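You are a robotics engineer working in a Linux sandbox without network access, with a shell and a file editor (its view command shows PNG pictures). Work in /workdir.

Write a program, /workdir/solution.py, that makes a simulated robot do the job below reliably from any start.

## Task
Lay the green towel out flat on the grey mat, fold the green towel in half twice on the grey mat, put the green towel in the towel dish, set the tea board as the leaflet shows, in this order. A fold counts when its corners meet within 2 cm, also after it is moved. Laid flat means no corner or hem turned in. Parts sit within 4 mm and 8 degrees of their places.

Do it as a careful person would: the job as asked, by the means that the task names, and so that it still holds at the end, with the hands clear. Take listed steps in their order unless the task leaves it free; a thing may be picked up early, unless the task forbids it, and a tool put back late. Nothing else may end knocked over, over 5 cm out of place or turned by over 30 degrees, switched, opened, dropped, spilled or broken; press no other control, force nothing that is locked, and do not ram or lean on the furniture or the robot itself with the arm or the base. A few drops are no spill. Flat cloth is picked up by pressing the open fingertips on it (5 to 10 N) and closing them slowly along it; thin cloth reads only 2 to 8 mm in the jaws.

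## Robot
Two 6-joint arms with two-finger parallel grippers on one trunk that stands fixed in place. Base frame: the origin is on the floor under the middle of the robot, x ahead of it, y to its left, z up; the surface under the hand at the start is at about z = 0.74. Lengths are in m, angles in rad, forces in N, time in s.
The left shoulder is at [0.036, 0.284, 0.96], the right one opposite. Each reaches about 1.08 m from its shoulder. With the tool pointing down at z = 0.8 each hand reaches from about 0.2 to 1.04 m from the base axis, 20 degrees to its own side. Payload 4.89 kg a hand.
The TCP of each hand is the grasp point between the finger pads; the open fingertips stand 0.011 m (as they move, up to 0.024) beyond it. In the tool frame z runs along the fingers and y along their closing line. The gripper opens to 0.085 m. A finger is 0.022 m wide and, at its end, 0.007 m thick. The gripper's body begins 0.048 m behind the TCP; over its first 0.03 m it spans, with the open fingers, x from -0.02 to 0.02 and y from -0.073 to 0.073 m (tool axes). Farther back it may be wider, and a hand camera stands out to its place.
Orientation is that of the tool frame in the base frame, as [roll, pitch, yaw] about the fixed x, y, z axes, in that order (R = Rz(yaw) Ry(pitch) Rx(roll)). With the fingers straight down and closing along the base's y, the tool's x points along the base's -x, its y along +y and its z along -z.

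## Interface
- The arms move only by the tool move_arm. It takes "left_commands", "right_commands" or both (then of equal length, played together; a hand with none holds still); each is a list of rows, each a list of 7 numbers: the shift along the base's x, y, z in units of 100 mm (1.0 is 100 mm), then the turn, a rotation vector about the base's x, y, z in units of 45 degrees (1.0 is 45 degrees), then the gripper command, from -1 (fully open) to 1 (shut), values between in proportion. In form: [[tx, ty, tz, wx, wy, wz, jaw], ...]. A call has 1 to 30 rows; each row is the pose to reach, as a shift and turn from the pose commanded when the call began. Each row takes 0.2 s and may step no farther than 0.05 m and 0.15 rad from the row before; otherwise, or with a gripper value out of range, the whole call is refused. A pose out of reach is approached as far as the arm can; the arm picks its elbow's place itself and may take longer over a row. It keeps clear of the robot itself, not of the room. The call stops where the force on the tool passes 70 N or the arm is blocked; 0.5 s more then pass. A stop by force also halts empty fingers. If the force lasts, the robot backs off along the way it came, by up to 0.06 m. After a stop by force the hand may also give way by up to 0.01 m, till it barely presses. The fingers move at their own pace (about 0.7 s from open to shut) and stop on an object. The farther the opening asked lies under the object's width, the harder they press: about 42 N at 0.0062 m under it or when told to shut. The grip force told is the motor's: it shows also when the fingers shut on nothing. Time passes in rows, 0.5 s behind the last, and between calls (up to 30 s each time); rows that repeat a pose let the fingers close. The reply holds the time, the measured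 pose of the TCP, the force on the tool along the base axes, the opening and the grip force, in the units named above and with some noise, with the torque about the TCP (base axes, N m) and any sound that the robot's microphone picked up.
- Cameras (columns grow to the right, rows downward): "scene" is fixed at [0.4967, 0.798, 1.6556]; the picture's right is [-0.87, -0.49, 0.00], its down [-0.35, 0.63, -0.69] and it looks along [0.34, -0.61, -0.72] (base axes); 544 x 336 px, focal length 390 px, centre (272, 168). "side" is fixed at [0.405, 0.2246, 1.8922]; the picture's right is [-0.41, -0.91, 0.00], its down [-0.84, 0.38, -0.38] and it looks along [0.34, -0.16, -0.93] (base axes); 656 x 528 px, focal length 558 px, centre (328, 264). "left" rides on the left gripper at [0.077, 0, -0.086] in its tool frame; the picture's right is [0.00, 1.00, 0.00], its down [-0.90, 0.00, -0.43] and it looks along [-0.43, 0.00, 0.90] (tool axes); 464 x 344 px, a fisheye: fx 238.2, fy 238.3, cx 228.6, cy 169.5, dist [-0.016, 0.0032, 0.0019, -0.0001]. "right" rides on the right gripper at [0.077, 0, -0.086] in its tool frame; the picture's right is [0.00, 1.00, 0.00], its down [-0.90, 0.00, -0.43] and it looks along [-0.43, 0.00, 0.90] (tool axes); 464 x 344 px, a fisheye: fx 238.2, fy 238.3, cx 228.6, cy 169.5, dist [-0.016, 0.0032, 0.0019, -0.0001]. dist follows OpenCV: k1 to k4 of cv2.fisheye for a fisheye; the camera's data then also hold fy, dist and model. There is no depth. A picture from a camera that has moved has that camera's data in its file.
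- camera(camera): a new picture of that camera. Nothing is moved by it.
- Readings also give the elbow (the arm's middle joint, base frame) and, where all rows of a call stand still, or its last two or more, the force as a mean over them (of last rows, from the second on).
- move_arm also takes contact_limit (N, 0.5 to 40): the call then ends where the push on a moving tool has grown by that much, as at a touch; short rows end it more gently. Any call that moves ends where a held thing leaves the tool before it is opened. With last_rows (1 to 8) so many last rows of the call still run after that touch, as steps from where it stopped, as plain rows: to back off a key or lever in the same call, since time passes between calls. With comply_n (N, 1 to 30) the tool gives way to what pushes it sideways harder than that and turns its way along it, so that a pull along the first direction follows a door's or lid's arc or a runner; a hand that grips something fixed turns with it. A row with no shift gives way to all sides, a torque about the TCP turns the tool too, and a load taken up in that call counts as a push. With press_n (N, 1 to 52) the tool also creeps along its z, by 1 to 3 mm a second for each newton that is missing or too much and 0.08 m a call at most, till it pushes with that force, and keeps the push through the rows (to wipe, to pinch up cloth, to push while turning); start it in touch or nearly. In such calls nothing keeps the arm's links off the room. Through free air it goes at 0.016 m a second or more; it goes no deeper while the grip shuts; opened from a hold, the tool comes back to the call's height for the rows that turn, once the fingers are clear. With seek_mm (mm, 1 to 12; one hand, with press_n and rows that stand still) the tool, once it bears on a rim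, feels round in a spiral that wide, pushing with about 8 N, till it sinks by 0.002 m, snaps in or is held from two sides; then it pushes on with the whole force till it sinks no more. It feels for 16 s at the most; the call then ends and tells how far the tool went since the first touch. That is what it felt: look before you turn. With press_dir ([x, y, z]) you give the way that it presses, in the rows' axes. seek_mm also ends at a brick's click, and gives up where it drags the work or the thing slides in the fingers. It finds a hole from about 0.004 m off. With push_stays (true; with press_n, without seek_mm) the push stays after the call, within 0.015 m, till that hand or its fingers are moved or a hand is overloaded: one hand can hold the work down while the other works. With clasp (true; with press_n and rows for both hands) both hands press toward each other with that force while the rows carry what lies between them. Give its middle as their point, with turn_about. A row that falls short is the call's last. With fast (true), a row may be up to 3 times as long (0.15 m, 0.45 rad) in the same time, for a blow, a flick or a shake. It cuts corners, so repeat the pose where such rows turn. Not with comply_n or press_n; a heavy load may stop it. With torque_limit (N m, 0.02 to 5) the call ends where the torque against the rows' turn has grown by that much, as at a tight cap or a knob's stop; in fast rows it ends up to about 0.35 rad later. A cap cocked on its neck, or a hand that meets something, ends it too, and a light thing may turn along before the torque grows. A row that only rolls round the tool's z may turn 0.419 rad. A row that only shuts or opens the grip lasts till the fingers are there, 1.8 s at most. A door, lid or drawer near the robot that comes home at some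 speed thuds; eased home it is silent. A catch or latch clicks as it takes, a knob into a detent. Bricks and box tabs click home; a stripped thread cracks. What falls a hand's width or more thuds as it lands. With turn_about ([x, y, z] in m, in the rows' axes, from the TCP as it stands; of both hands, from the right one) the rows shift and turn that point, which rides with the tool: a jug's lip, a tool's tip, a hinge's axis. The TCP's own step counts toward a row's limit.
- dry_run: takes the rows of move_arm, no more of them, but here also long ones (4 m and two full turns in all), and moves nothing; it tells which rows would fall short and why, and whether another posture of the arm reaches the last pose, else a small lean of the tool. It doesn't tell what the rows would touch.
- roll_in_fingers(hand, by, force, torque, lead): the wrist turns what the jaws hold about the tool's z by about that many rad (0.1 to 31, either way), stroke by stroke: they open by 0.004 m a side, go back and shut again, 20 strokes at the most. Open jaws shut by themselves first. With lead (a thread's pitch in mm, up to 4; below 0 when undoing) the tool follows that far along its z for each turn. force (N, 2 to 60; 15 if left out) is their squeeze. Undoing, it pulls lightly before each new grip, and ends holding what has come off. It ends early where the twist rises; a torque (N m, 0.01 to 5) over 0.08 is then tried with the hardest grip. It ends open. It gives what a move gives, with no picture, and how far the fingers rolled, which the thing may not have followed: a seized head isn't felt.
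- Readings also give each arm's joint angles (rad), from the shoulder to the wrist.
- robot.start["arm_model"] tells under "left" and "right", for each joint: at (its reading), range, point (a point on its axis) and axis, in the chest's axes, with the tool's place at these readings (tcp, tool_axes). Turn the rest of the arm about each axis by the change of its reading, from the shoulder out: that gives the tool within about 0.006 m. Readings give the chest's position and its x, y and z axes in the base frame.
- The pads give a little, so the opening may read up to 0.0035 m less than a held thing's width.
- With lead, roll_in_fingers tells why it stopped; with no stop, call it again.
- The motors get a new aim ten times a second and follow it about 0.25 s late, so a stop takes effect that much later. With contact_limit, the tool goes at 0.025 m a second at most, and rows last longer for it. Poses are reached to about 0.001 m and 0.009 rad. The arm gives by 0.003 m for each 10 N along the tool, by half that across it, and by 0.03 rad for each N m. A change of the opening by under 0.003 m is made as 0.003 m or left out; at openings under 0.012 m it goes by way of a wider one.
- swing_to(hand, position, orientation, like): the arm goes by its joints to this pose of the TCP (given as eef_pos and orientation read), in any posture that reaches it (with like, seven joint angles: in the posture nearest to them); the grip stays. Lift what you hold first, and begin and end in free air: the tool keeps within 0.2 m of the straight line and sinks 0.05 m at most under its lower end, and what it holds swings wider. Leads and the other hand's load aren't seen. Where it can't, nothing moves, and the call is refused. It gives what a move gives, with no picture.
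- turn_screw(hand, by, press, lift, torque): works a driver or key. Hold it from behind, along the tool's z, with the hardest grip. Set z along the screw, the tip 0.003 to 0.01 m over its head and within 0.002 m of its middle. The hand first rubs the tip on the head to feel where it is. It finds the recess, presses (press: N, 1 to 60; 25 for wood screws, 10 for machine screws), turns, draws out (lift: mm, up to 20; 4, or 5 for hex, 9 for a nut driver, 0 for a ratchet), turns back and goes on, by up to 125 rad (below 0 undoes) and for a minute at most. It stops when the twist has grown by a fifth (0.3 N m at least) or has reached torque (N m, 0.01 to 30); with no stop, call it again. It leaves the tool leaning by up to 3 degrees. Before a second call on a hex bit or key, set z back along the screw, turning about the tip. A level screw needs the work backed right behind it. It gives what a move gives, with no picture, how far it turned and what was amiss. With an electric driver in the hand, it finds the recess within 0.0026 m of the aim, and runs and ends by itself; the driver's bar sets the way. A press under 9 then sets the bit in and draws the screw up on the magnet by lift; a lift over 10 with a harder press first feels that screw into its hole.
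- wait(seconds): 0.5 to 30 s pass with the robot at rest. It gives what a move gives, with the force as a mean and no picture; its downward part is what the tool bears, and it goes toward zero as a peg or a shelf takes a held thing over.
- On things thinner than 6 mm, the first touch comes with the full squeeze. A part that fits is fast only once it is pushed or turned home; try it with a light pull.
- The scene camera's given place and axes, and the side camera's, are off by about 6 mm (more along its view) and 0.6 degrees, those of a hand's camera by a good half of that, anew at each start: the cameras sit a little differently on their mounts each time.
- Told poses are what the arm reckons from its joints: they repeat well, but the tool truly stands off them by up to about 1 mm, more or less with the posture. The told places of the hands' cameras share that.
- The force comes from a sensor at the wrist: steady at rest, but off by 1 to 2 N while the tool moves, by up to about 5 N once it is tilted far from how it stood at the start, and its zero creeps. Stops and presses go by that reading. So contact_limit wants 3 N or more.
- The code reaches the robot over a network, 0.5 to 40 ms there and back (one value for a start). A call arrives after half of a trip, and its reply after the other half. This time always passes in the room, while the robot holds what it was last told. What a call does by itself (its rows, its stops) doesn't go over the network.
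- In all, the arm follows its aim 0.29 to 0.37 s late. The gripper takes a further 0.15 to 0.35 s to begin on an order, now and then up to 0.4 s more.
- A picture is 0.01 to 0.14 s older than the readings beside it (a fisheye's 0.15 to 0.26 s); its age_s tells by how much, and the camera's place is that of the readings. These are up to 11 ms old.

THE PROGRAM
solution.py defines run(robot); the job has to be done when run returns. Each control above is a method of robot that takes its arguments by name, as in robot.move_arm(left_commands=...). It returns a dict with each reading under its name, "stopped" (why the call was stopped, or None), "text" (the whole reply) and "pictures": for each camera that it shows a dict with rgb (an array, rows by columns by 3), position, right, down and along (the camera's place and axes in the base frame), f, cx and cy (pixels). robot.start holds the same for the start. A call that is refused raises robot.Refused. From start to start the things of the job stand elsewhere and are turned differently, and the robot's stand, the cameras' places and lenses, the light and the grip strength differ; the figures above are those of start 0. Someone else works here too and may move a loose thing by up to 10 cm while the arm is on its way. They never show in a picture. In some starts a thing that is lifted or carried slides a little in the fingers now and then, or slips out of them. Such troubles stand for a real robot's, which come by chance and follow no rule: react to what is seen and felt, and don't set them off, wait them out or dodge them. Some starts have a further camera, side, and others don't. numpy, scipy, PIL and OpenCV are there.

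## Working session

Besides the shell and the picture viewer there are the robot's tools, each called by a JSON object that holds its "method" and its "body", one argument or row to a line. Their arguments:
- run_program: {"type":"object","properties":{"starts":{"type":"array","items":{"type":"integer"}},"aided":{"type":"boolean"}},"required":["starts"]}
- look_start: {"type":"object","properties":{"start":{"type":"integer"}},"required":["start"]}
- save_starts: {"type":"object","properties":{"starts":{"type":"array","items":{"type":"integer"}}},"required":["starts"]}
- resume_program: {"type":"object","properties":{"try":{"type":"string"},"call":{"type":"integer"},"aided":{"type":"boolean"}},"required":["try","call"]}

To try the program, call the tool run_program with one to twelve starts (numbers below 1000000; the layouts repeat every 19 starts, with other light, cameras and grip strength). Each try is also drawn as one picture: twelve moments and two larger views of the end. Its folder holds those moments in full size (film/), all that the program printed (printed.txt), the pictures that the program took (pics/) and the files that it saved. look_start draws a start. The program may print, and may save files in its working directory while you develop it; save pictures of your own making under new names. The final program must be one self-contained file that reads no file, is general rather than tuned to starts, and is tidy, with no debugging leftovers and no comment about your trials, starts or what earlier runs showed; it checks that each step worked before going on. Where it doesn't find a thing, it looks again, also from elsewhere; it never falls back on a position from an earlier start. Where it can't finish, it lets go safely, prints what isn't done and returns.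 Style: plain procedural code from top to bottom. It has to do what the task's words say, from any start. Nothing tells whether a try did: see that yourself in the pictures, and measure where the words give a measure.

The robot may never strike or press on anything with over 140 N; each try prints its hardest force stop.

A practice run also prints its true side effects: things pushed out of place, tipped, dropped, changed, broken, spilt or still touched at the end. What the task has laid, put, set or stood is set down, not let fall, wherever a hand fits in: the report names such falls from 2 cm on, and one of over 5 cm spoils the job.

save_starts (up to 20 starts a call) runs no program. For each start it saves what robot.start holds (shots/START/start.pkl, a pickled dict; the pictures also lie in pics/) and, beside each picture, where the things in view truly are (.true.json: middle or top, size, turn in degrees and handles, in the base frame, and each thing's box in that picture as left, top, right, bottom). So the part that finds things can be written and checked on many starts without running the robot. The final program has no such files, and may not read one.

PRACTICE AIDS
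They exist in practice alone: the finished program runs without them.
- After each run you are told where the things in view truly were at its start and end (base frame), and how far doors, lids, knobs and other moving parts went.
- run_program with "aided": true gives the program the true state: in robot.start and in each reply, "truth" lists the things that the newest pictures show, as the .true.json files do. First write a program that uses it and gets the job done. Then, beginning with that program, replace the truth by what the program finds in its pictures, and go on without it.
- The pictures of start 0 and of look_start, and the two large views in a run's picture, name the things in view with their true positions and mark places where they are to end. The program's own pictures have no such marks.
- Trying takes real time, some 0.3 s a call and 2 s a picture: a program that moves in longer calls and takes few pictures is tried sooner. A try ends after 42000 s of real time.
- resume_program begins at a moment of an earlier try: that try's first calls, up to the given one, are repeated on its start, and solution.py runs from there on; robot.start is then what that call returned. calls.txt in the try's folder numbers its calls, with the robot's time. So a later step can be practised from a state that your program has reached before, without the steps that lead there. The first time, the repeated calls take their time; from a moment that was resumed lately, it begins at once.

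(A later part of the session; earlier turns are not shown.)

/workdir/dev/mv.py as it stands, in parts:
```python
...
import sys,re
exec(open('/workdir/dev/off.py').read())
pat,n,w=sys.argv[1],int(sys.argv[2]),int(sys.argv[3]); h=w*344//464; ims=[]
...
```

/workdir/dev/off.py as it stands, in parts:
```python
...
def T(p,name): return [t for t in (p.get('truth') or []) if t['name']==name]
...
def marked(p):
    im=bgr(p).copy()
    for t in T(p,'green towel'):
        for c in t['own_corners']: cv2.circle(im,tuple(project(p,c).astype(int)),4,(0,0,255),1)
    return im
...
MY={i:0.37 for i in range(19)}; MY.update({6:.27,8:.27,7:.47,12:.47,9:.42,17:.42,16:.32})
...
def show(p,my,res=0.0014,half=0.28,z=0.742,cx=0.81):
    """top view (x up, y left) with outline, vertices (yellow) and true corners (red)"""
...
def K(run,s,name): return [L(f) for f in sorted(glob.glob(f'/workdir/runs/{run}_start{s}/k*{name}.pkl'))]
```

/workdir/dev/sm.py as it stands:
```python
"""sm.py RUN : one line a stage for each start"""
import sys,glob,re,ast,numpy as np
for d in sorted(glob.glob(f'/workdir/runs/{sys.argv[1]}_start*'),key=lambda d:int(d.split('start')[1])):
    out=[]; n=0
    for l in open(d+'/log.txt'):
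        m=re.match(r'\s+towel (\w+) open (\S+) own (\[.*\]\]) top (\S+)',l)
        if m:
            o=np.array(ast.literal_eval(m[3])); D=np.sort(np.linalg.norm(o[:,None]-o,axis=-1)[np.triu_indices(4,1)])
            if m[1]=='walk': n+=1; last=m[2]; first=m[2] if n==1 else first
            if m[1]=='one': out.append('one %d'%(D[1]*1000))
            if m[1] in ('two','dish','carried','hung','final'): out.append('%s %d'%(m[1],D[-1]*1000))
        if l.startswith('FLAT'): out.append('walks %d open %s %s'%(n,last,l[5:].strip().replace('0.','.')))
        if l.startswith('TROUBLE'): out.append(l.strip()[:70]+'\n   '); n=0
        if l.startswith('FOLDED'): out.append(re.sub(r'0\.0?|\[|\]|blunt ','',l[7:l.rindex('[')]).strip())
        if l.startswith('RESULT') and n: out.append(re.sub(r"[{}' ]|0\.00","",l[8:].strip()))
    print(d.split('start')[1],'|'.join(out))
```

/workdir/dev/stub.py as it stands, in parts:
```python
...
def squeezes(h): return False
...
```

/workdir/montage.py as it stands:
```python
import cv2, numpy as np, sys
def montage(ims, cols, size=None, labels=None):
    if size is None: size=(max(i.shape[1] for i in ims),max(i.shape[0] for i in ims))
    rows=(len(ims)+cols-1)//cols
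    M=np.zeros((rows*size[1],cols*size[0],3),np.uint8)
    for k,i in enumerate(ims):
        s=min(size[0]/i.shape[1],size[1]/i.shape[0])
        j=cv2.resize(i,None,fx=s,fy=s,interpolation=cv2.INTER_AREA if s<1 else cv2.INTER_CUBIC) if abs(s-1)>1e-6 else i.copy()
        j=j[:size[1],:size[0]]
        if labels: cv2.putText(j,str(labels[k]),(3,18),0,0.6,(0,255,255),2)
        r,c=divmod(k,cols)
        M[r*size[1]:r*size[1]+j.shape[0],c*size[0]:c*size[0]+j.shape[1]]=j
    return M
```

{"method": "run_program", "body": {
  "starts": [57,58,59,61,62,65,66,67,68,70,71,74],
  "aided": true
}}

```text
start 57: the program ran to its end; ended at 454 s after 216 calls; force stops 0; side effects: none; picture: runs/068_start57/film.png
truly, at the start (base frame, m): green towel middle [0.973, -0.197, 0.758], its own corners [[0.983, -0.15, 0.741], [1.053, -0.249, 0.766], [0.984, -0.303, 0.741], [0.864, -0.089, 0.741]], 32% lying open; grey mat top [0.81, 0.37, 0.741], turned -90.0 degrees; towel dish top [0.885, 0.027, 0.744], turned -90.0 degrees; tea board middle [0.643, 0.024, 0.75], turned 92.0 degrees; clay teapot middle [0.761, -0.162, 0.766], turned -94.0 degrees; tea strainer middle [0.716, -0.289, 0.759], turned -172.0 degrees; teapot lid middle [0.779, -0.257, 0.756], turned -94.0 degrees; tasting cup middle [0.653, -0.111, 0.757], turned 87.0 degrees; tasting cup middle [0.642, -0.185, 0.757], turned -84.0 degrees; tasting cup middle [0.64, -0.26, 0.757], turned -64.0 degrees; leaflet middle [0.57, -0.447, 0.873], turned 0.0 degrees; brown sugar jar middle [0.605, -0.605, 0.807], turned 0.0 degrees
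truly, at the end (base frame, m): green towel middle [0.678, 0.322, 0.738], its own corners [[0.842, 0.172, 0.743], [0.816, 0.488, 0.747], [0.556, 0.462, 0.679], [0.551, 0.162, 0.708]], 86% lying open; grey mat top [0.81, 0.37, 0.741], turned -90.0 degrees; towel dish top [0.885, 0.027, 0.744], turned -90.0 degrees; tea board middle [0.643, 0.024, 0.75], turned 92.0 degrees; clay teapot middle [0.761, -0.162, 0.766], turned -94.0 degrees; tea strainer middle [0.716, -0.289, 0.759], turned -172.0 degrees; teapot lid middle [0.779, -0.257, 0.756], turned -94.0 degrees; tasting cup middle [0.653, -0.111, 0.757], turned 87.0 degrees; tasting cup middle [0.642, -0.185, 0.757], turned -84.0 degrees; tasting cup middle [0.64, -0.26, 0.757], turned -64.0 degrees; towel dish middle [0.885, 0.027, 0.75], turned -90.0 degrees
again a thing slipped out of the fingers
again a thing slipped out of the fingers

start 58: the program ran to its end; ended at 414 s after 201 calls; force stops 0; side effects: none; picture: runs/068_start58/film.png
truly, at the start (base frame, m): green towel middle [0.935, -0.208, 0.76], its own corners [[0.974, -0.142, 0.741], [1.008, -0.274, 0.741], [0.902, -0.201, 0.791], [0.902, -0.084, 0.741]], 28% lying open; grey mat top [0.81, 0.37, 0.741], turned -90.0 degrees; towel dish top [0.885, 0.027, 0.744], turned -90.0 degrees; tea board middle [0.672, 0.113, 0.751], turned 94.0 degrees; clay teapot middle [0.734, -0.1, 0.766], turned -88.0 degrees; tea strainer middle [0.711, -0.262, 0.759], turned -79.0 degrees; teapot lid middle [0.781, -0.258, 0.756], turned -95.0 degrees; tasting cup middle [0.64, -0.066, 0.757], turned 58.0 degrees; tasting cup middle [0.653, -0.192, 0.757], turned -93.0 degrees; tasting cup middle [0.624, -0.267, 0.757],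 turned 140.0 degrees; leaflet middle [0.57, -0.446, 0.873], turned 0.0 degrees; brown sugar jar middle [0.605, -0.605, 0.807], turned 0.0 degrees
truly, at the end (base frame, m): green towel middle [0.881, 0.033, 0.752], its own corners [[0.811, 0.108, 0.759], [0.798, 0.097, 0.745], [0.802, 0.097, 0.745], [0.81, 0.099, 0.745]], 24% lying open; grey mat top [0.81, 0.37, 0.741], turned -90.0 degrees; towel dish top [0.885, 0.027, 0.744], turned -90.0 degrees; tea board middle [0.672, 0.113, 0.751], turned 94.0 degrees; clay teapot middle [0.734, -0.1, 0.766], turned -88.0 degrees; tea strainer middle [0.711, -0.262, 0.759], turned -79.0 degrees; teapot lid middle [0.781, -0.258, 0.756], turned -95.0 degrees; tasting cup middle [0.64, -0.066, 0.757], turned 58.0 degrees; tasting cup middle [0.653, -0.192, 0.757], turned -93.0 degrees; tasting cup middle [0.624, -0.267, 0.757], turned 140.0 degrees; towel dish middle [0.885, 0.027, 0.75], turned -90.0 degrees; leaflet middle [1.151, -0.078, 0.873], turned -85.0 degrees

start 59: the program ran to its end; ended at 372 s after 185 calls; force stops 0; side effects: none; picture: runs/068_start59/film.png
truly, at the start (base frame, m): green towel middle [0.919, -0.218, 0.76], its own corners [[0.963, -0.148, 0.741], [0.989, -0.276, 0.741], [0.889, -0.207, 0.781], [0.885, -0.114, 0.741]], 26% lying open; grey mat top [0.81, 0.37, 0.741], turned -90.0 degrees; towel dish top [0.885, 0.027, 0.744], turned -90.0 degrees; tea board middle [0.671, 0.03, 0.75], turned -100.0 degrees; clay teapot middle [0.712, -0.158, 0.766], turned -95.0 degrees; tea strainer middle [0.71, -0.261, 0.759], turned -91.0 degrees; teapot lid middle [0.784, -0.267, 0.756], turned -69.0 degrees; tasting cup middle [0.636, -0.12, 0.757], turned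 -82.0 degrees; tasting cup middle [0.63, -0.193, 0.757], turned 175.0 degrees; tasting cup middle [0.616, -0.28, 0.757], turned -101.0 degrees; leaflet middle [0.57, -0.447, 0.873], turned 0.0 degrees
truly, at the end (base frame, m): green towel middle [0.882, 0.028, 0.753], its own corners [[0.816, 0.105, 0.75], [0.818, 0.094, 0.75], [0.821, 0.108, 0.75], [0.815, 0.103, 0.748]], 24% lying open; grey mat top [0.81, 0.37, 0.741], turned -90.0 degrees; towel dish top [0.885, 0.027, 0.744], turned -90.0 degrees; tea board middle [0.671, 0.03, 0.75], turned -100.0 degrees; clay teapot middle [0.712, -0.158, 0.766], turned -95.0 degrees; tea strainer middle [0.71, -0.261, 0.759], turned -91.0 degrees; teapot lid middle [0.784, -0.267, 0.756], turned -69.0 degrees; tasting cup middle [0.636, -0.12, 0.757], turned -82.0 degrees; tasting cup middle [0.63, -0.193, 0.757], turned 175.0 degrees; tasting cup middle [0.616, -0.28, 0.757], turned -101.0 degrees; towel dish middle [0.885, 0.027, 0.75], turned -90.0 degrees; leaflet middle [1.15, -0.012, 0.873], turned -86.0 degrees

start 61: the program ran to its end; ended at 390 s after 180 calls; force stops 0; side effects: none; picture: runs/068_start61/film.png
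truly, at the start (base frame, m): green towel middle [0.939, -0.207, 0.761], its own corners [[0.978, -0.145, 0.741], [1.016, -0.274, 0.741], [0.872, -0.194, 0.767], [0.874, -0.116, 0.741]], 26% lying open; grey mat top [0.81, 0.37, 0.741], turned -90.0 degrees; towel dish top [0.885, 0.027, 0.744], turned -90.0 degrees; tea board middle [0.676, 0.118, 0.751], turned -179.0 degrees; clay teapot middle [0.705, -0.164, 0.766], turned -89.0 degrees; tea strainer middle [0.696, -0.266, 0.759], turned -53.0 degrees; teapot lid middle [0.778, -0.276, 0.756], turned -174.0 degrees; tasting cup middle [0.666, -0.065, 0.757], turned -114.0 degrees; tasting cup middle [0.618, -0.191, 0.757], turned -73.0 degrees; tasting cup middle [0.618, -0.295, 0.757], turned -125.0 degrees; leaflet middle [0.57, -0.446, 0.873], turned 0.0 degrees; brown sugar jar middle [0.605, -0.605, 0.807], turned 0.0 degrees; towel dish middle [0.885, 0.027, 0.75], turned -90.0 degrees; syrup stand middle [0.77, -0.65, 0.764], turned 0.0 degrees; pump collar middle [0.495, -0.63, 0.755], turned 0.0 degrees
truly, at the end (base frame, m): green towel middle [0.881, 0.029, 0.754], its own corners [[0.809, 0.097, 0.774], [0.831, 0.101, 0.764], [0.819, 0.104, 0.752], [0.82, 0.094, 0.745]], 24% lying open; grey mat top [0.81, 0.37, 0.741], turned -90.0 degrees; towel dish top [0.885, 0.027, 0.744], turned -90.0 degrees; tea board middle [0.676, 0.118, 0.751], turned -179.0 degrees; clay teapot middle [0.705, -0.164, 0.766], turned -89.0 degrees; tea strainer middle [0.696, -0.266, 0.759], turned -53.0 degrees; teapot lid middle [0.778, -0.276, 0.756], turned -174.0 degrees; tasting cup middle [0.666, -0.065, 0.757], turned -114.0 degrees; tasting cup middle [0.618, -0.191, 0.757], turned -73.0 degrees; tasting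 cup middle [0.618, -0.295, 0.757], turned -125.0 degrees; towel dish middle [0.885, 0.027, 0.75], turned -90.0 degrees; leaflet middle [1.196, -0.021, 0.873], turned -92.0 degrees

start 62: the program ran to its end; ended at 366 s after 181 calls; force stops 0; side effects: none; picture: runs/068_start62/film.png
truly, at the start (base frame, m): green towel middle [0.935, -0.214, 0.759], its own corners [[0.974, -0.144, 0.741], [0.998, -0.277, 0.741], [0.902, -0.192, 0.776], [0.895, -0.11, 0.741]], 26% lying open; grey mat top [0.81, 0.37, 0.741], turned -90.0 degrees; towel dish top [0.885, 0.027, 0.744], turned -90.0 degrees; tea board middle [0.676, 0.031, 0.75], turned -82.0 degrees; clay teapot middle [0.726, -0.144, 0.766], turned 94.0 degrees; tea strainer middle [0.732, -0.299, 0.759], turned 3.0 degrees; teapot lid middle [0.779, -0.237, 0.756], turned -95.0 degrees; tasting cup middle [0.651, -0.119, 0.757], turned -86.0 degrees; tasting cup middle [0.622, -0.186, 0.757], turned -79.0 degrees; tasting cup middle [0.648, -0.269, 0.757], turned -10.0 degrees; leaflet middle [0.57, -0.447, 0.873], turned 0.0 degrees; brown sugar jar middle [0.605, -0.605, 0.807], turned 0.0 degrees; towel dish middle [0.885, 0.027, 0.75], turned -90.0 degrees; syrup stand middle [0.77, -0.65, 0.764], turned 0.0 degrees; pump collar middle [0.495, -0.63, 0.755], turned 0.0 degrees
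truly, at the end (base frame, m): green towel middle [0.881, 0.032, 0.753], its own corners [[0.806, 0.101, 0.759], [0.809, 0.095, 0.745], [0.812, 0.102, 0.745], [0.817, 0.1, 0.745]], 24% lying open; grey mat top [0.81, 0.37, 0.741], turned -90.0 degrees; towel dish top [0.885, 0.027, 0.744], turned -90.0 degrees; tea board middle [0.676, 0.031, 0.75], turned -82.0 degrees; clay teapot middle [0.726, -0.144, 0.766], turned 94.0 degrees; tea strainer middle [0.732, -0.299, 0.759], turned 3.0 degrees; teapot lid middle [0.779, -0.237, 0.756], turned -95.0 degrees; tasting cup middle [0.651, -0.119, 0.757], turned -86.0 degrees; tasting cup middle [0.622, -0.186, 0.757], turned -79.0 degrees; tasting cup middle [0.648, -0.269, 0.757], turned -10.0 degrees; towel dish middle [0.885, 0.027, 0.75], turned -90.0 degrees; leaflet middle [1.17, -0.025, 0.873], turned -88.0 degrees

start 65: the program ran to its end; ended at 606 s after 293 calls; force stops 0; side effects: none; picture: runs/068_start65/film.png
truly, at the start (base frame, m): green towel middle [0.936, -0.315, 0.76], its own corners [[0.973, -0.251, 0.741], [1.013, -0.382, 0.741], [0.925, -0.319, 0.785], [0.909, -0.203, 0.742]], 25% lying open; grey mat top [0.81, 0.27, 0.741], turned -90.0 degrees; towel dish top [0.885, -0.073, 0.744], turned -90.0 degrees; tea board middle [0.652, -0.04, 0.75], turned 97.0 degrees; clay teapot middle [0.702, -0.227, 0.766], turned -98.0 degrees; tea strainer middle [0.684, -0.373, 0.759], turned -75.0 degrees; teapot lid middle [0.789, -0.361, 0.756], turned -102.0 degrees; tasting cup middle [0.613, -0.198, 0.757], turned 180.0 degrees; tasting cup middle [0.611, -0.284, 0.757], turned 61.0 degrees; tasting cup middle [0.617, -0.379, 0.757], turned -81.0 degrees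; leaflet middle [0.57, -0.547, 0.873], turned 0.0 degrees; brown sugar jar middle [0.605, -0.705, 0.807], turned 0.0 degrees; towel dish middle [0.885, -0.073, 0.75], turned -90.0 degrees
truly, at the end (base frame, m): green towel middle [0.666, 0.263, 0.735], its own corners [[0.824, 0.115, 0.742], [0.797, 0.429, 0.751], [0.558, 0.4, 0.664], [0.555, 0.105, 0.688]], 81% lying open; grey mat top [0.81, 0.27, 0.741], turned -90.0 degrees; towel dish top [0.885, -0.073, 0.744], turned -90.0 degrees; tea board middle [0.652, -0.04, 0.75], turned 97.0 degrees; clay teapot middle [0.702, -0.227, 0.766], turned -98.0 degrees; tea strainer middle [0.684, -0.373, 0.759], turned -75.0 degrees; teapot lid middle [0.789, -0.361, 0.756], turned -102.0 degrees; tasting cup middle [0.613, -0.198, 0.757], turned 180.0 degrees; tasting cup middle [0.611, -0.284, 0.757], turned 61.0 degrees; tasting cup middle [0.617, -0.379, 0.757], turned -81.0 degrees; towel dish middle [0.885, -0.073, 0.75], turned -90.0 degrees
again the corners of the folded towel do not meet
again a thing slipped out of the fingers

start 66: the program ran to its end; ended at 463 s after 224 calls; force stops 0; side effects: none; picture: runs/068_start66/film.png
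truly, at the start (base frame, m): green towel middle [0.942, -0.167, 0.76], its own corners [[0.982, -0.095, 0.741], [1.015, -0.229, 0.741], [0.896, -0.156, 0.774], [0.918, -0.053, 0.741]], 31% lying open; grey mat top [0.81, 0.42, 0.741], turned -90.0 degrees; towel dish top [0.885, 0.077, 0.744], turned -90.0 degrees; tea board middle [0.673, 0.078, 0.75], turned -86.0 degrees; clay teapot middle [0.71, -0.089, 0.766], turned -94.0 degrees; tea strainer middle [0.78, -0.117, 0.759], turned -93.0 degrees; teapot lid middle [0.772, -0.206, 0.756], turned -91.0 degrees; tasting cup middle [0.613, -0.057, 0.757], turned -89.0 degrees; tasting cup middle [0.621, -0.156, 0.757], turned -79.0 degrees; tasting cup middle [0.632, -0.249, 0.757], turned -26.0 degrees; leaflet middle [0.57, -0.397, 0.873], turned 0.0 degrees; towel dish middle [0.885, 0.077, 0.75], turned -90.0 degrees; brown sugar jar middle [0.605, -0.555, 0.807], turned 0.0 degrees
truly, at the end (base frame, m): green towel middle [0.748, 0.312, 0.761], its own corners [[0.645, 0.292, 0.745], [0.665, 0.291, 0.742], [0.663, 0.282, 0.742], [0.795, 0.408, 0.748]], 17% lying open; grey mat top [0.81, 0.42, 0.741], turned -90.0 degrees; towel dish top [0.885, 0.077, 0.744], turned -90.0 degrees; tea board middle [0.673, 0.078, 0.75], turned -86.0 degrees; clay teapot middle [0.71, -0.089, 0.766], turned -94.0 degrees; tea strainer middle [0.78, -0.117, 0.759], turned -93.0 degrees; teapot lid middle [0.772, -0.206, 0.756], turned -91.0 degrees; tasting cup middle [0.613, -0.057, 0.757], turned -89.0 degrees; tasting cup middle [0.621, -0.156, 0.757], turned -79.0 degrees; tasting cup middle [0.632, -0.249, 0.757], turned -26.0 degrees; towel dish middle [0.885, 0.077, 0.75], turned -90.0 degrees
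again the corners of the folded towel do not meet
again the towel fell

start 67: the program ran to its end; ended at 419 s after 198 calls; force stops 0; side effects: none; picture: runs/068_start67/film.png
truly, at the start (base frame, m): green towel middle [0.951, -0.22, 0.761], its own corners [[0.994, -0.16, 0.757], [1.011, -0.279, 0.741], [0.875, -0.205, 0.746], [0.92, -0.127, 0.741]], 22% lying open; grey mat top [0.81, 0.37, 0.741], turned -90.0 degrees; towel dish top [0.885, 0.027, 0.744], turned -90.0 degrees; tea board middle [0.676, 0.023, 0.75], turned -94.0 degrees; clay teapot middle [0.729, -0.165, 0.766], turned -84.0 degrees; tea strainer middle [0.711, -0.275, 0.759], turned -11.0 degrees; teapot lid middle [0.777, -0.262, 0.756], turned 84.0 degrees; tasting cup middle [0.642, -0.123, 0.757], turned -104.0 degrees; tasting cup middle [0.603, -0.197, 0.757], turned 97.0 degrees; tasting cup middle [0.634, -0.263, 0.757], turned -91.0 degrees; leaflet middle [0.57, -0.447, 0.873], turned 0.0 degrees; towel dish middle [0.885, 0.027, 0.75], turned -90.0 degrees
truly, at the end (base frame, m): green towel middle [0.883, 0.026, 0.754], its own corners [[0.818, 0.094, 0.745], [0.818, 0.096, 0.758], [0.808, 0.092, 0.753], [0.813, 0.083, 0.746]], 23% lying open; grey mat top [0.81, 0.37, 0.741], turned -90.0 degrees; towel dish top [0.885, 0.027, 0.744], turned -90.0 degrees; tea board middle [0.676, 0.023, 0.75], turned -94.0 degrees; clay teapot middle [0.729, -0.165, 0.766], turned -84.0 degrees; tea strainer middle [0.711, -0.275, 0.759], turned -11.0 degrees; teapot lid middle [0.777, -0.262, 0.756], turned 84.0 degrees; tasting cup middle [0.642, -0.123, 0.757], turned -104.0 degrees; tasting cup middle [0.603, -0.197, 0.757], turned 97.0 degrees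; tasting cup middle [0.634, -0.263, 0.757], turned -91.0 degrees; towel dish middle [0.885, 0.027, 0.75], turned -90.0 degrees; leaflet middle [1.187, -0.048, 0.873], turned -89.0 degrees

start 68: the program ran to its end; ended at 538 s after 256 calls; force stops 0; side effects: none; picture: runs/068_start68/film.png
truly, at the start (base frame, m): green towel middle [0.939, -0.206, 0.759], its own corners [[0.977, -0.138, 0.741], [1.004, -0.267, 0.741], [0.918, -0.182, 0.778], [0.899, -0.109, 0.741]], 24% lying open; grey mat top [0.81, 0.37, 0.741], turned -90.0 degrees; towel dish top [0.885, 0.027, 0.744], turned -90.0 degrees; tea board middle [0.679, 0.022, 0.75], turned -91.0 degrees; clay teapot middle [0.704, -0.154, 0.766], turned 91.0 degrees; tea strainer middle [0.732, -0.251, 0.759], turned 156.0 degrees; teapot lid middle [0.807, -0.272, 0.756], turned -81.0 degrees; tasting cup middle [0.618, -0.109, 0.757], turned -95.0 degrees; tasting cup middle [0.605, -0.182, 0.757], turned 79.0 degrees; tasting cup middle [0.62, -0.256, 0.757], turned 82.0 degrees; leaflet middle [0.57, -0.447, 0.873], turned 0.0 degrees; brown sugar jar middle [0.605, -0.605, 0.807], turned 0.0 degrees; syrup stand middle [0.77, -0.65, 0.764], turned 0.0 degrees; honey jar middle [0.935, -0.605, 0.807], turned 0.0 degrees; pump collar middle [0.495, -0.63, 0.755], turned 0.0 degrees
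truly, at the end (base frame, m): green towel middle [0.702, 0.343, 0.742], its own corners [[0.863, 0.502, 0.746], [0.846, 0.187, 0.742], [0.545, 0.186, 0.731], [0.553, 0.494, 0.728]], 97% lying open; grey mat top [0.81, 0.37, 0.741], turned -90.0 degrees; towel dish top [0.885, 0.027, 0.744], turned -90.0 degrees; tea board middle [0.679, 0.022, 0.75], turned -91.0 degrees; clay teapot middle [0.704, -0.154, 0.766], turned 91.0 degrees; tea strainer middle [0.732, -0.251, 0.759], turned 156.0 degrees; teapot lid middle [0.807, -0.272, 0.756], turned -81.0 degrees; tasting cup middle [0.618, -0.109, 0.757], turned -95.0 degrees; tasting cup middle [0.605, -0.182, 0.757], turned 79.0 degrees; tasting cup middle [0.62, -0.256, 0.757], turned 82.0 degrees; towel dish middle [0.885, 0.027, 0.75], turned -90.0 degrees
again the corners of the folded towel do not meet
again a thing slipped out of the fingers

start 70: the program ran to its end; ended at 9 s after 7 calls; force stops 0; side effects: none; picture: runs/068_start70/film.png
truly, at the start (base frame, m): green towel middle [0.919, -0.218, 0.76], its own corners [[0.963, -0.148, 0.741], [0.989, -0.276, 0.741], [0.889, -0.207, 0.781], [0.885, -0.114, 0.741]], 26% lying open; grey mat top [0.81, 0.37, 0.741], turned -90.0 degrees; towel dish top [0.885, 0.027, 0.744], turned -90.0 degrees; tea board middle [0.661, 0.048, 0.75], turned -90.0 degrees; clay teapot middle [0.718, -0.145, 0.766], turned -89.0 degrees; tea strainer middle [0.703, -0.285, 0.759], turned 113.0 degrees; teapot lid middle [0.796, -0.277, 0.756], turned -92.0 degrees; tasting cup middle [0.638, -0.139, 0.757], turned -81.0 degrees; tasting cup middle [0.641, -0.209, 0.757], turned -88.0 degrees; tasting cup middle [0.635, -0.282,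 0.757], turned 4.0 degrees; leaflet middle [0.57, -0.447, 0.873], turned 0.0 degrees; brown sugar jar middle [0.605, -0.605, 0.807], turned 0.0 degrees
truly, at the end (base frame, m): green towel middle [0.919, -0.218, 0.76], its own corners [[0.963, -0.148, 0.741], [0.989, -0.276, 0.741], [0.889, -0.207, 0.781], [0.885, -0.114, 0.741]], 26% lying open; grey mat top [0.81, 0.37, 0.741], turned -90.0 degrees; towel dish top [0.885, 0.027, 0.744], turned -90.0 degrees; tea board middle [0.661, 0.048, 0.75], turned -90.0 degrees; clay teapot middle [0.718, -0.145, 0.766], turned -89.0 degrees; tea strainer middle [0.703, -0.285, 0.759], turned 113.0 degrees; teapot lid middle [0.796, -0.277, 0.756], turned -92.0 degrees; tasting cup middle [0.638, -0.139, 0.757], turned -81.0 degrees; tasting cup middle [0.641, -0.209, 0.757], turned -88.0 degrees; tasting cup middle [0.635, -0.282, 0.757], turned 4.0 degrees; red staff t-shirt middle [0.787, 0.693, 0.786], its own corners (two of the hem, then the upper outer ends) [[0.829, 0.792, 0.742], [0.811, 0.76, 0.741], [0.747, 0.79, 0.77], [0.761, 0.79, 0.744]], the middle of its top edge [0.765, 0.635, 0.818], 12% lying open; leaflet middle [0.57, -0.447, 0.873], turned 0.0 degrees
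trouble the grey mat was not found

start 71: the program ran to its end; ended at 386 s after 197 calls; force stops 0; side effects: none; picture: runs/068_start71/film.png
truly, at the start (base frame, m): green towel middle [0.929, -0.216, 0.761], its own corners [[0.987, -0.156, 0.741], [1.016, -0.285, 0.741], [0.912, -0.205, 0.788], [0.885, -0.114, 0.741]], 26% lying open; grey mat top [0.81, 0.37, 0.741], turned -90.0 degrees; towel dish top [0.885, 0.027, 0.744], turned -90.0 degrees; tea board middle [0.675, 0.047, 0.75], turned -90.0 degrees; clay teapot middle [0.729, -0.132, 0.766], turned -97.0 degrees; tea strainer middle [0.72, -0.251, 0.759], turned 19.0 degrees; teapot lid middle [0.787, -0.284, 0.756], turned -87.0 degrees; tasting cup middle [0.613, -0.095, 0.757], turned 24.0 degrees; tasting cup middle [0.618, -0.188, 0.757], turned -99.0 degrees; tasting cup middle [0.624, -0.257, 0.757], turned -91.0 degrees; leaflet middle [0.57, -0.446, 0.873], turned 0.0 degrees; brown sugar jar middle [0.605, -0.605, 0.807], turned 0.0 degrees; pump collar middle [0.495, -0.63, 0.755], turned 0.0 degrees
truly, at the end (base frame, m): green towel middle [0.704, 0.304, 0.741], its own corners [[0.834, 0.481, 0.742], [0.854, 0.18, 0.742], [0.572, 0.128, 0.747], [0.548, 0.431, 0.702]], 96% lying open; grey mat top [0.81, 0.37, 0.741], turned -90.0 degrees; towel dish top [0.885, 0.027, 0.744], turned -90.0 degrees; tea board middle [0.675, 0.047, 0.75], turned -90.0 degrees; clay teapot middle [0.729, -0.132, 0.766], turned -97.0 degrees; tea strainer middle [0.72, -0.251, 0.759], turned 19.0 degrees; teapot lid middle [0.787, -0.284, 0.756], turned -87.0 degrees; tasting cup middle [0.613, -0.095, 0.757], turned 24.0 degrees; tasting cup middle [0.618, -0.188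, 0.757], turned -99.0 degrees; tasting cup middle [0.624, -0.257, 0.757], turned -91.0 degrees; towel dish middle [0.885, 0.027, 0.75], turned -90.0 degrees
again a thing slipped out of the fingers
again a thing slipped out of the fingers

start 74: the program ran to its end; ended at 375 s after 180 calls; force stops 0; side effects: none; picture: runs/068_start74/film.png
truly, at the start (base frame, m): green towel middle [0.95, -0.163, 0.761], its own corners [[0.982, -0.097, 0.741], [1.016, -0.218, 0.741], [0.928, -0.16, 0.787], [0.908, -0.069, 0.741]], 25% lying open; grey mat top [0.81, 0.42, 0.741], turned -90.0 degrees; towel dish top [0.885, 0.077, 0.744], turned -90.0 degrees; tea board middle [0.666, 0.088, 0.75], turned 103.0 degrees; clay teapot middle [0.715, -0.099, 0.766], turned -86.0 degrees; tea strainer middle [0.709, -0.228, 0.759], turned -94.0 degrees; teapot lid middle [0.779, -0.194, 0.756], turned -94.0 degrees; tasting cup middle [0.625, -0.068, 0.757], turned -83.0 degrees; tasting cup middle [0.637, -0.159, 0.757], turned -106.0 degrees; tasting cup middle [0.576, -0.243, 0.757], turned 130.0 degrees; leaflet middle [0.57, -0.397, 0.873], turned 0.0 degrees; brown sugar jar middle [0.605, -0.555, 0.807], turned 0.0 degrees; towel dish middle [0.885, 0.077, 0.75], turned -90.0 degrees; syrup stand middle [0.77, -0.6, 0.764], turned 0.0 degrees
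truly, at the end (base frame, m): green towel middle [0.884, 0.073, 0.753], its own corners [[0.812, 0.139, 0.755], [0.811, 0.143, 0.751], [0.816, 0.146, 0.749], [0.82, 0.137, 0.745]], 24% lying open; grey mat top [0.81, 0.42, 0.741], turned -90.0 degrees; towel dish top [0.885, 0.077, 0.744], turned -90.0 degrees; tea board middle [0.666, 0.088, 0.75], turned 103.0 degrees; clay teapot middle [0.715, -0.099, 0.766], turned -86.0 degrees; tea strainer middle [0.709, -0.228, 0.759], turned -94.0 degrees; teapot lid middle [0.779, -0.194, 0.756], turned -94.0 degrees; tasting cup middle [0.625, -0.068, 0.757], turned -83.0 degrees; tasting cup middle [0.637, -0.159, 0.757], turned -106.0 degrees; tasting cup middle [0.576, -0.243, 0.757], turned 130.0 degrees; towel dish middle [0.885, 0.077, 0.75], turned -90.0 degrees; leaflet middle [1.188, -0.013, 0.873], turned -95.0 degrees
```

```bash
cd /workdir; python3 dev/sm.py 068; for s in 57 65 68 71; do grep -B2 "^LOST" runs/068_start$s/log.txt | grep -v "towel " | sed -E 's/wall=[0-9]+//; s/ +/ /g' | cut -c1-260; done; cat runs/068_start70/log.txt | cut -c1-150
```

```text
57 walks 7 open 1.0 [.313 .312] blunt .007 [-.027 -.034  .   ] .0|l:27,r:27|hung 316|one 10|158 315 05|TROUBLE a thing slipped out of the fingers
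   |TROUBLE a thing slipped out of the fingers
   
58 walks 7 open 0.97 [.308 .307] blunt .008 [-.025  .017  .   ] .01|l:29,r:29|hung 318|one 7|156 315 08|l:43,r:29|hung 26|two 13|162 161 07|r:49|l:64|carried 19|dish 22|156 155 12
59 walks 6 open 0.99 [.311 .31 ] blunt .008 [-.025 -.029  .   ] .0|l:24,r:24|hung 316|one 3|157 314 06|l:27,r:2|hung 28|two 16|161 16  11|r:44|l:27|carried 20|dish 14|145 152 14
61 walks 6 open 0.99 [.316 .312] blunt .004 [-.028  .002  .   ] .03|l:29,r:25|hung 316|one 5|159 316 05|l:47,r:29|hung 34|two 15|165 156 06|r:51|l:55|carried 13|dish 31|152 146 15
62 walks 6 open 1.0 [.315 .311] blunt .006 [-.028 -.028  .   ] .01|l:27,r:24|hung 315|one 9|157 315 04|l:36,r:33|hung 36|two 15|163 159 09|r:0.012|l:6|carried 10|dish 17|152 148 17
65 walks 7 open 0.98 [.307 .308] blunt .007 [-.026 -.034  .   ] .02|l:28,r:24|hung 322|one 9|156 313 05|l:32,r:2|hung 26|two 13|156 158 09|r:64|l:4|carried 88|dish 108|146 146 08|TROUBLE the corners of the folded towel do not meet
   |TROUBLE a thing slipped out of the fingers
   
66 walks 6 open 0.99 [.315 .311] blunt .006 [-.029 -.036  .   ] .02|l:32,r:27|hung 315|one 5|157 314 05|l:43,r:19|hung 33|two 13|161 157 14|r:65|l:59|carried 126|dish 130|139 135 09|TROUBLE the corners of the folded towel do not meet
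   |TROUBLE the towel fell
   
67 walks 7 open 0.99 [.314 .31 ] blunt .005 [-.025 -.031  .   ] .01|l:3,r:22|hung 317|one 6|158 314 04|l:41,r:19|hung 25|two 14|164 156 07|r:48|l:44|carried 17|dish 18|149 15  12
68 walks 6 open 0.99 [.312 .31 ] blunt .004 [-.028 -.04   .   ] .04|l:27,r:27|hung 317|one 4|156 315 04|l:27,r:27|hung 160|two 158|179 2   46|TROUBLE the corners of the folded towel do not meet
   |TROUBLE a thing slipped out of the fingers
   
70 TROUBLE the grey mat was not found
   
71 TROUBLE a thing slipped out of the fingers
   |TROUBLE a thing slipped out of the fingers
   
74 walks 6 open 1.0 [.316 .311] blunt .010 [-.029 -.041  .   ] .05|l:29,r:26|hung 316|one 4|157 314 07|l:38,r:26|hung 21|two 15|16 16 12|r:51|l:64|carried 11|dish 12|157 154 10
 hem end -0.0000 slope -0.00 bare 0.0030 slant 0.11 contrast 9.2
LOST t=270.3 | l [0.6372, 0.3401, 0.7588] F[5.6, -1.0, 6.5] w=0.0712 | r [0.5393, 0.0101, 0.961] F[-0.9, -0.3, 0.5] w=0.0397
--
 walk 1 lag 0.162 0.129 hem 0.313 [ 0.065 -0.021 0. ]
LOST t=443.9 | l [0.8082, 0.2121, 0.7643] F[-9.8, 2.7, 11.9] w=0.0412 | r [0.5389, 0.0102, 0.9612] F[-0.3, 0.1, 0.2] w=0.0397
 walk 1 lag 0.147 0.145 hem 0.310 [ 0.034 -0.017 0. ]
LOST t=597.4 | l [0.7941, 0.1573, 0.7636] F[-7.8, 4.4, 12.1] w=0.0416 | r [0.5399, -0.089, 0.9619] F[0.4, 0.4, -0.4] w=0.04
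 walk 2 lag 0.106 0.118 hem 0.309 [0.045 0.022 0. ]
LOST t=529.0 | l [0.8335, 0.46, 0.7649] F[-8.0, -3.8, 10.9] w=0.0408 | r [0.5405, 0.0082, 0.9612] F[1.5, -0.7, -0.4] w=0.0396
 walk 1 lag 0.101 0.074 hem 0.309 [ 0.06 -0.021 0. ]
LOST t=196.8 | l [0.8641, 0.2162, 0.7637] F[-7.2, 2.7, 11.0] w=0.0392 | r [0.5375, 0.0114, 0.9611] F[0.4, 0.1, 0.5] w=0.0396
--
 walk 1 lag 0.120 0.111 hem 0.310 [0.041 0. 0. ]
LOST t=377.4 | l [0.8261, 0.2113, 0.7631] F[-8.1, 0.5, 11.6] w=0.0408 | r [0.5378, 0.0103, 0.9615] F[0.0, -0.2, 0.9] w=0.0396
   towel cal open 0.26 own [[0.963, -0.148, 0.741], [0.989, -0.276, 0.741], [0.889, -0.207, 0.781], [0.885, -0.114, 0.741]] top 0.803 spread 0.193 k1
mat [1.294 0.664 0.   ] 0.12000000000000005 0.052058394998311996
   towel cal open 0.26 own [[0.963, -0.148, 0.741], [0.989, -0.276, 0.741], [0.889, -0.207, 0.781], [0.885, -0.114, 0.741]] top 0.803 spread 0.193 k2
mat [ 1.326 -0.15   0.   ] -0.2 0.025635018944740295
   towel cal open 0.26 own [[0.963, -0.148, 0.741], [0.989, -0.276, 0.741], [0.889, -0.207, 0.781], [0.885, -0.114, 0.741]] top 0.803 spread 0.193 k3
mat [1.278 1.034 0.   ] 2.7755575615628914e-17 0.13168714940547943
TROUBLE the grey mat was not found
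```

```bash
cd /workdir
rm -f v/a.png; python3 - <<'E'
exec(open('/workdir/dev/off.py').read())
rows=[]
for s in (58,61,65,66,74):
    ims=[]
    for n,k in (('left_two',0),('left_lifted',1),('left_carried',0),('left_dish_placed',0),('left_dish',0)):
        p=K('068',s,n)[k]; im=marked(p)
        if n=='left_two': im=cv2.resize(show(p,MY[s%19]-.11,res=.0006,half=.12,cx=.70),(464,344))
        im=cv2.resize(im,(380,282),interpolation=cv2.INTER_AREA); cv2.putText(im,f'{s} {n}',(5,15),0,.5,(0,255,255),1); ims.append(im)
        o=np.array(T(p,'green towel')[0]['own_corners'])
        if n!='left_dish': print(s,n,((o-(p['tcp']['left'][0] if n!='left_two' else o.mean(0)))*1000).round().astype(int).tolist())
    rows.append(np.hstack(ims))
cv2.imwrite('v/a.png',np.vstack(rows))
E
```

```text
58 left_two [[1, 8, 3], [-3, 0, 1], [0, -5, -1], [4, -4, -2]]
58 left_lifted [[-15, 11, -13], [-8, 7, -17], [-7, 8, -18], [-6, 5, -25]]
58 left_carried [[-11, 8, -18], [-5, 3, -20], [-3, 3, -21], [3, -2, -28]]
58 left_dish_placed [[-12, 10, -16], [-6, 5, -19], [-5, 5, -20], [1, 0, -28]]
61 left_two [[-2, -1, 4], [-6, -3, 2], [0, 2, -2], [8, 2, -2]]
61 left_lifted [[-9, 8, -16], [-3, 3, -21], [-4, 7, -21], [0, 4, -24]]
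61 left_carried [[-5, 4, -19], [2, -2, -21], [1, 2, -22], [6, -2, -24]]
61 left_dish_placed [[-6, 5, -18], [0, 0, -21], [-1, 3, -22], [3, 0, -25]]
65 left_two [[-3, -5, 2], [-1, 2, 1], [2, 7, 1], [4, -4, -3]]
65 left_lifted [[1, -3, -19], [3, -4, -20], [3, -4, -21], [-1, -2, -22]]
65 left_carried [[7, -8, -16], [10, -10, -16], [10, -9, -17], [14, -47, -95]]
65 left_dish_placed [[4, -6, -18], [6, -8, -19], [6, -7, -20], [84, -42, -29]]
66 left_two [[-2, -1, 2], [-5, -1, 0], [0, 2, -2], [8, -1, -2]]
66 left_lifted [[-12, 9, -15], [-8, 10, -18], [-9, 12, -21], [-10, 7, -25]]
66 left_carried [[-8, 6, -18], [-5, 6, -20], [-5, 8, -23], [-4, -89, -102]]
66 left_dish_placed [[-9, 8, -17], [-6, 8, -19], [-6, 10, -22], [79, -76, -29]]
74 left_two [[-3, -3, 2], [-5, 1, 0], [-3, 4, 0], [10, -4, -2]]
74 left_lifted [[-9, 5, -16], [-7, 5, -21], [-5, 4, -22], [0, 2, -24]]
74 left_carried [[-5, 1, -18], [-2, 0, -22], [0, 0, -23], [5, -3, -23]]
74 left_dish_placed [[-6, 3, -17], [-4, 2, -21], [-2, 2, -22], [3, -1, -23]]
```

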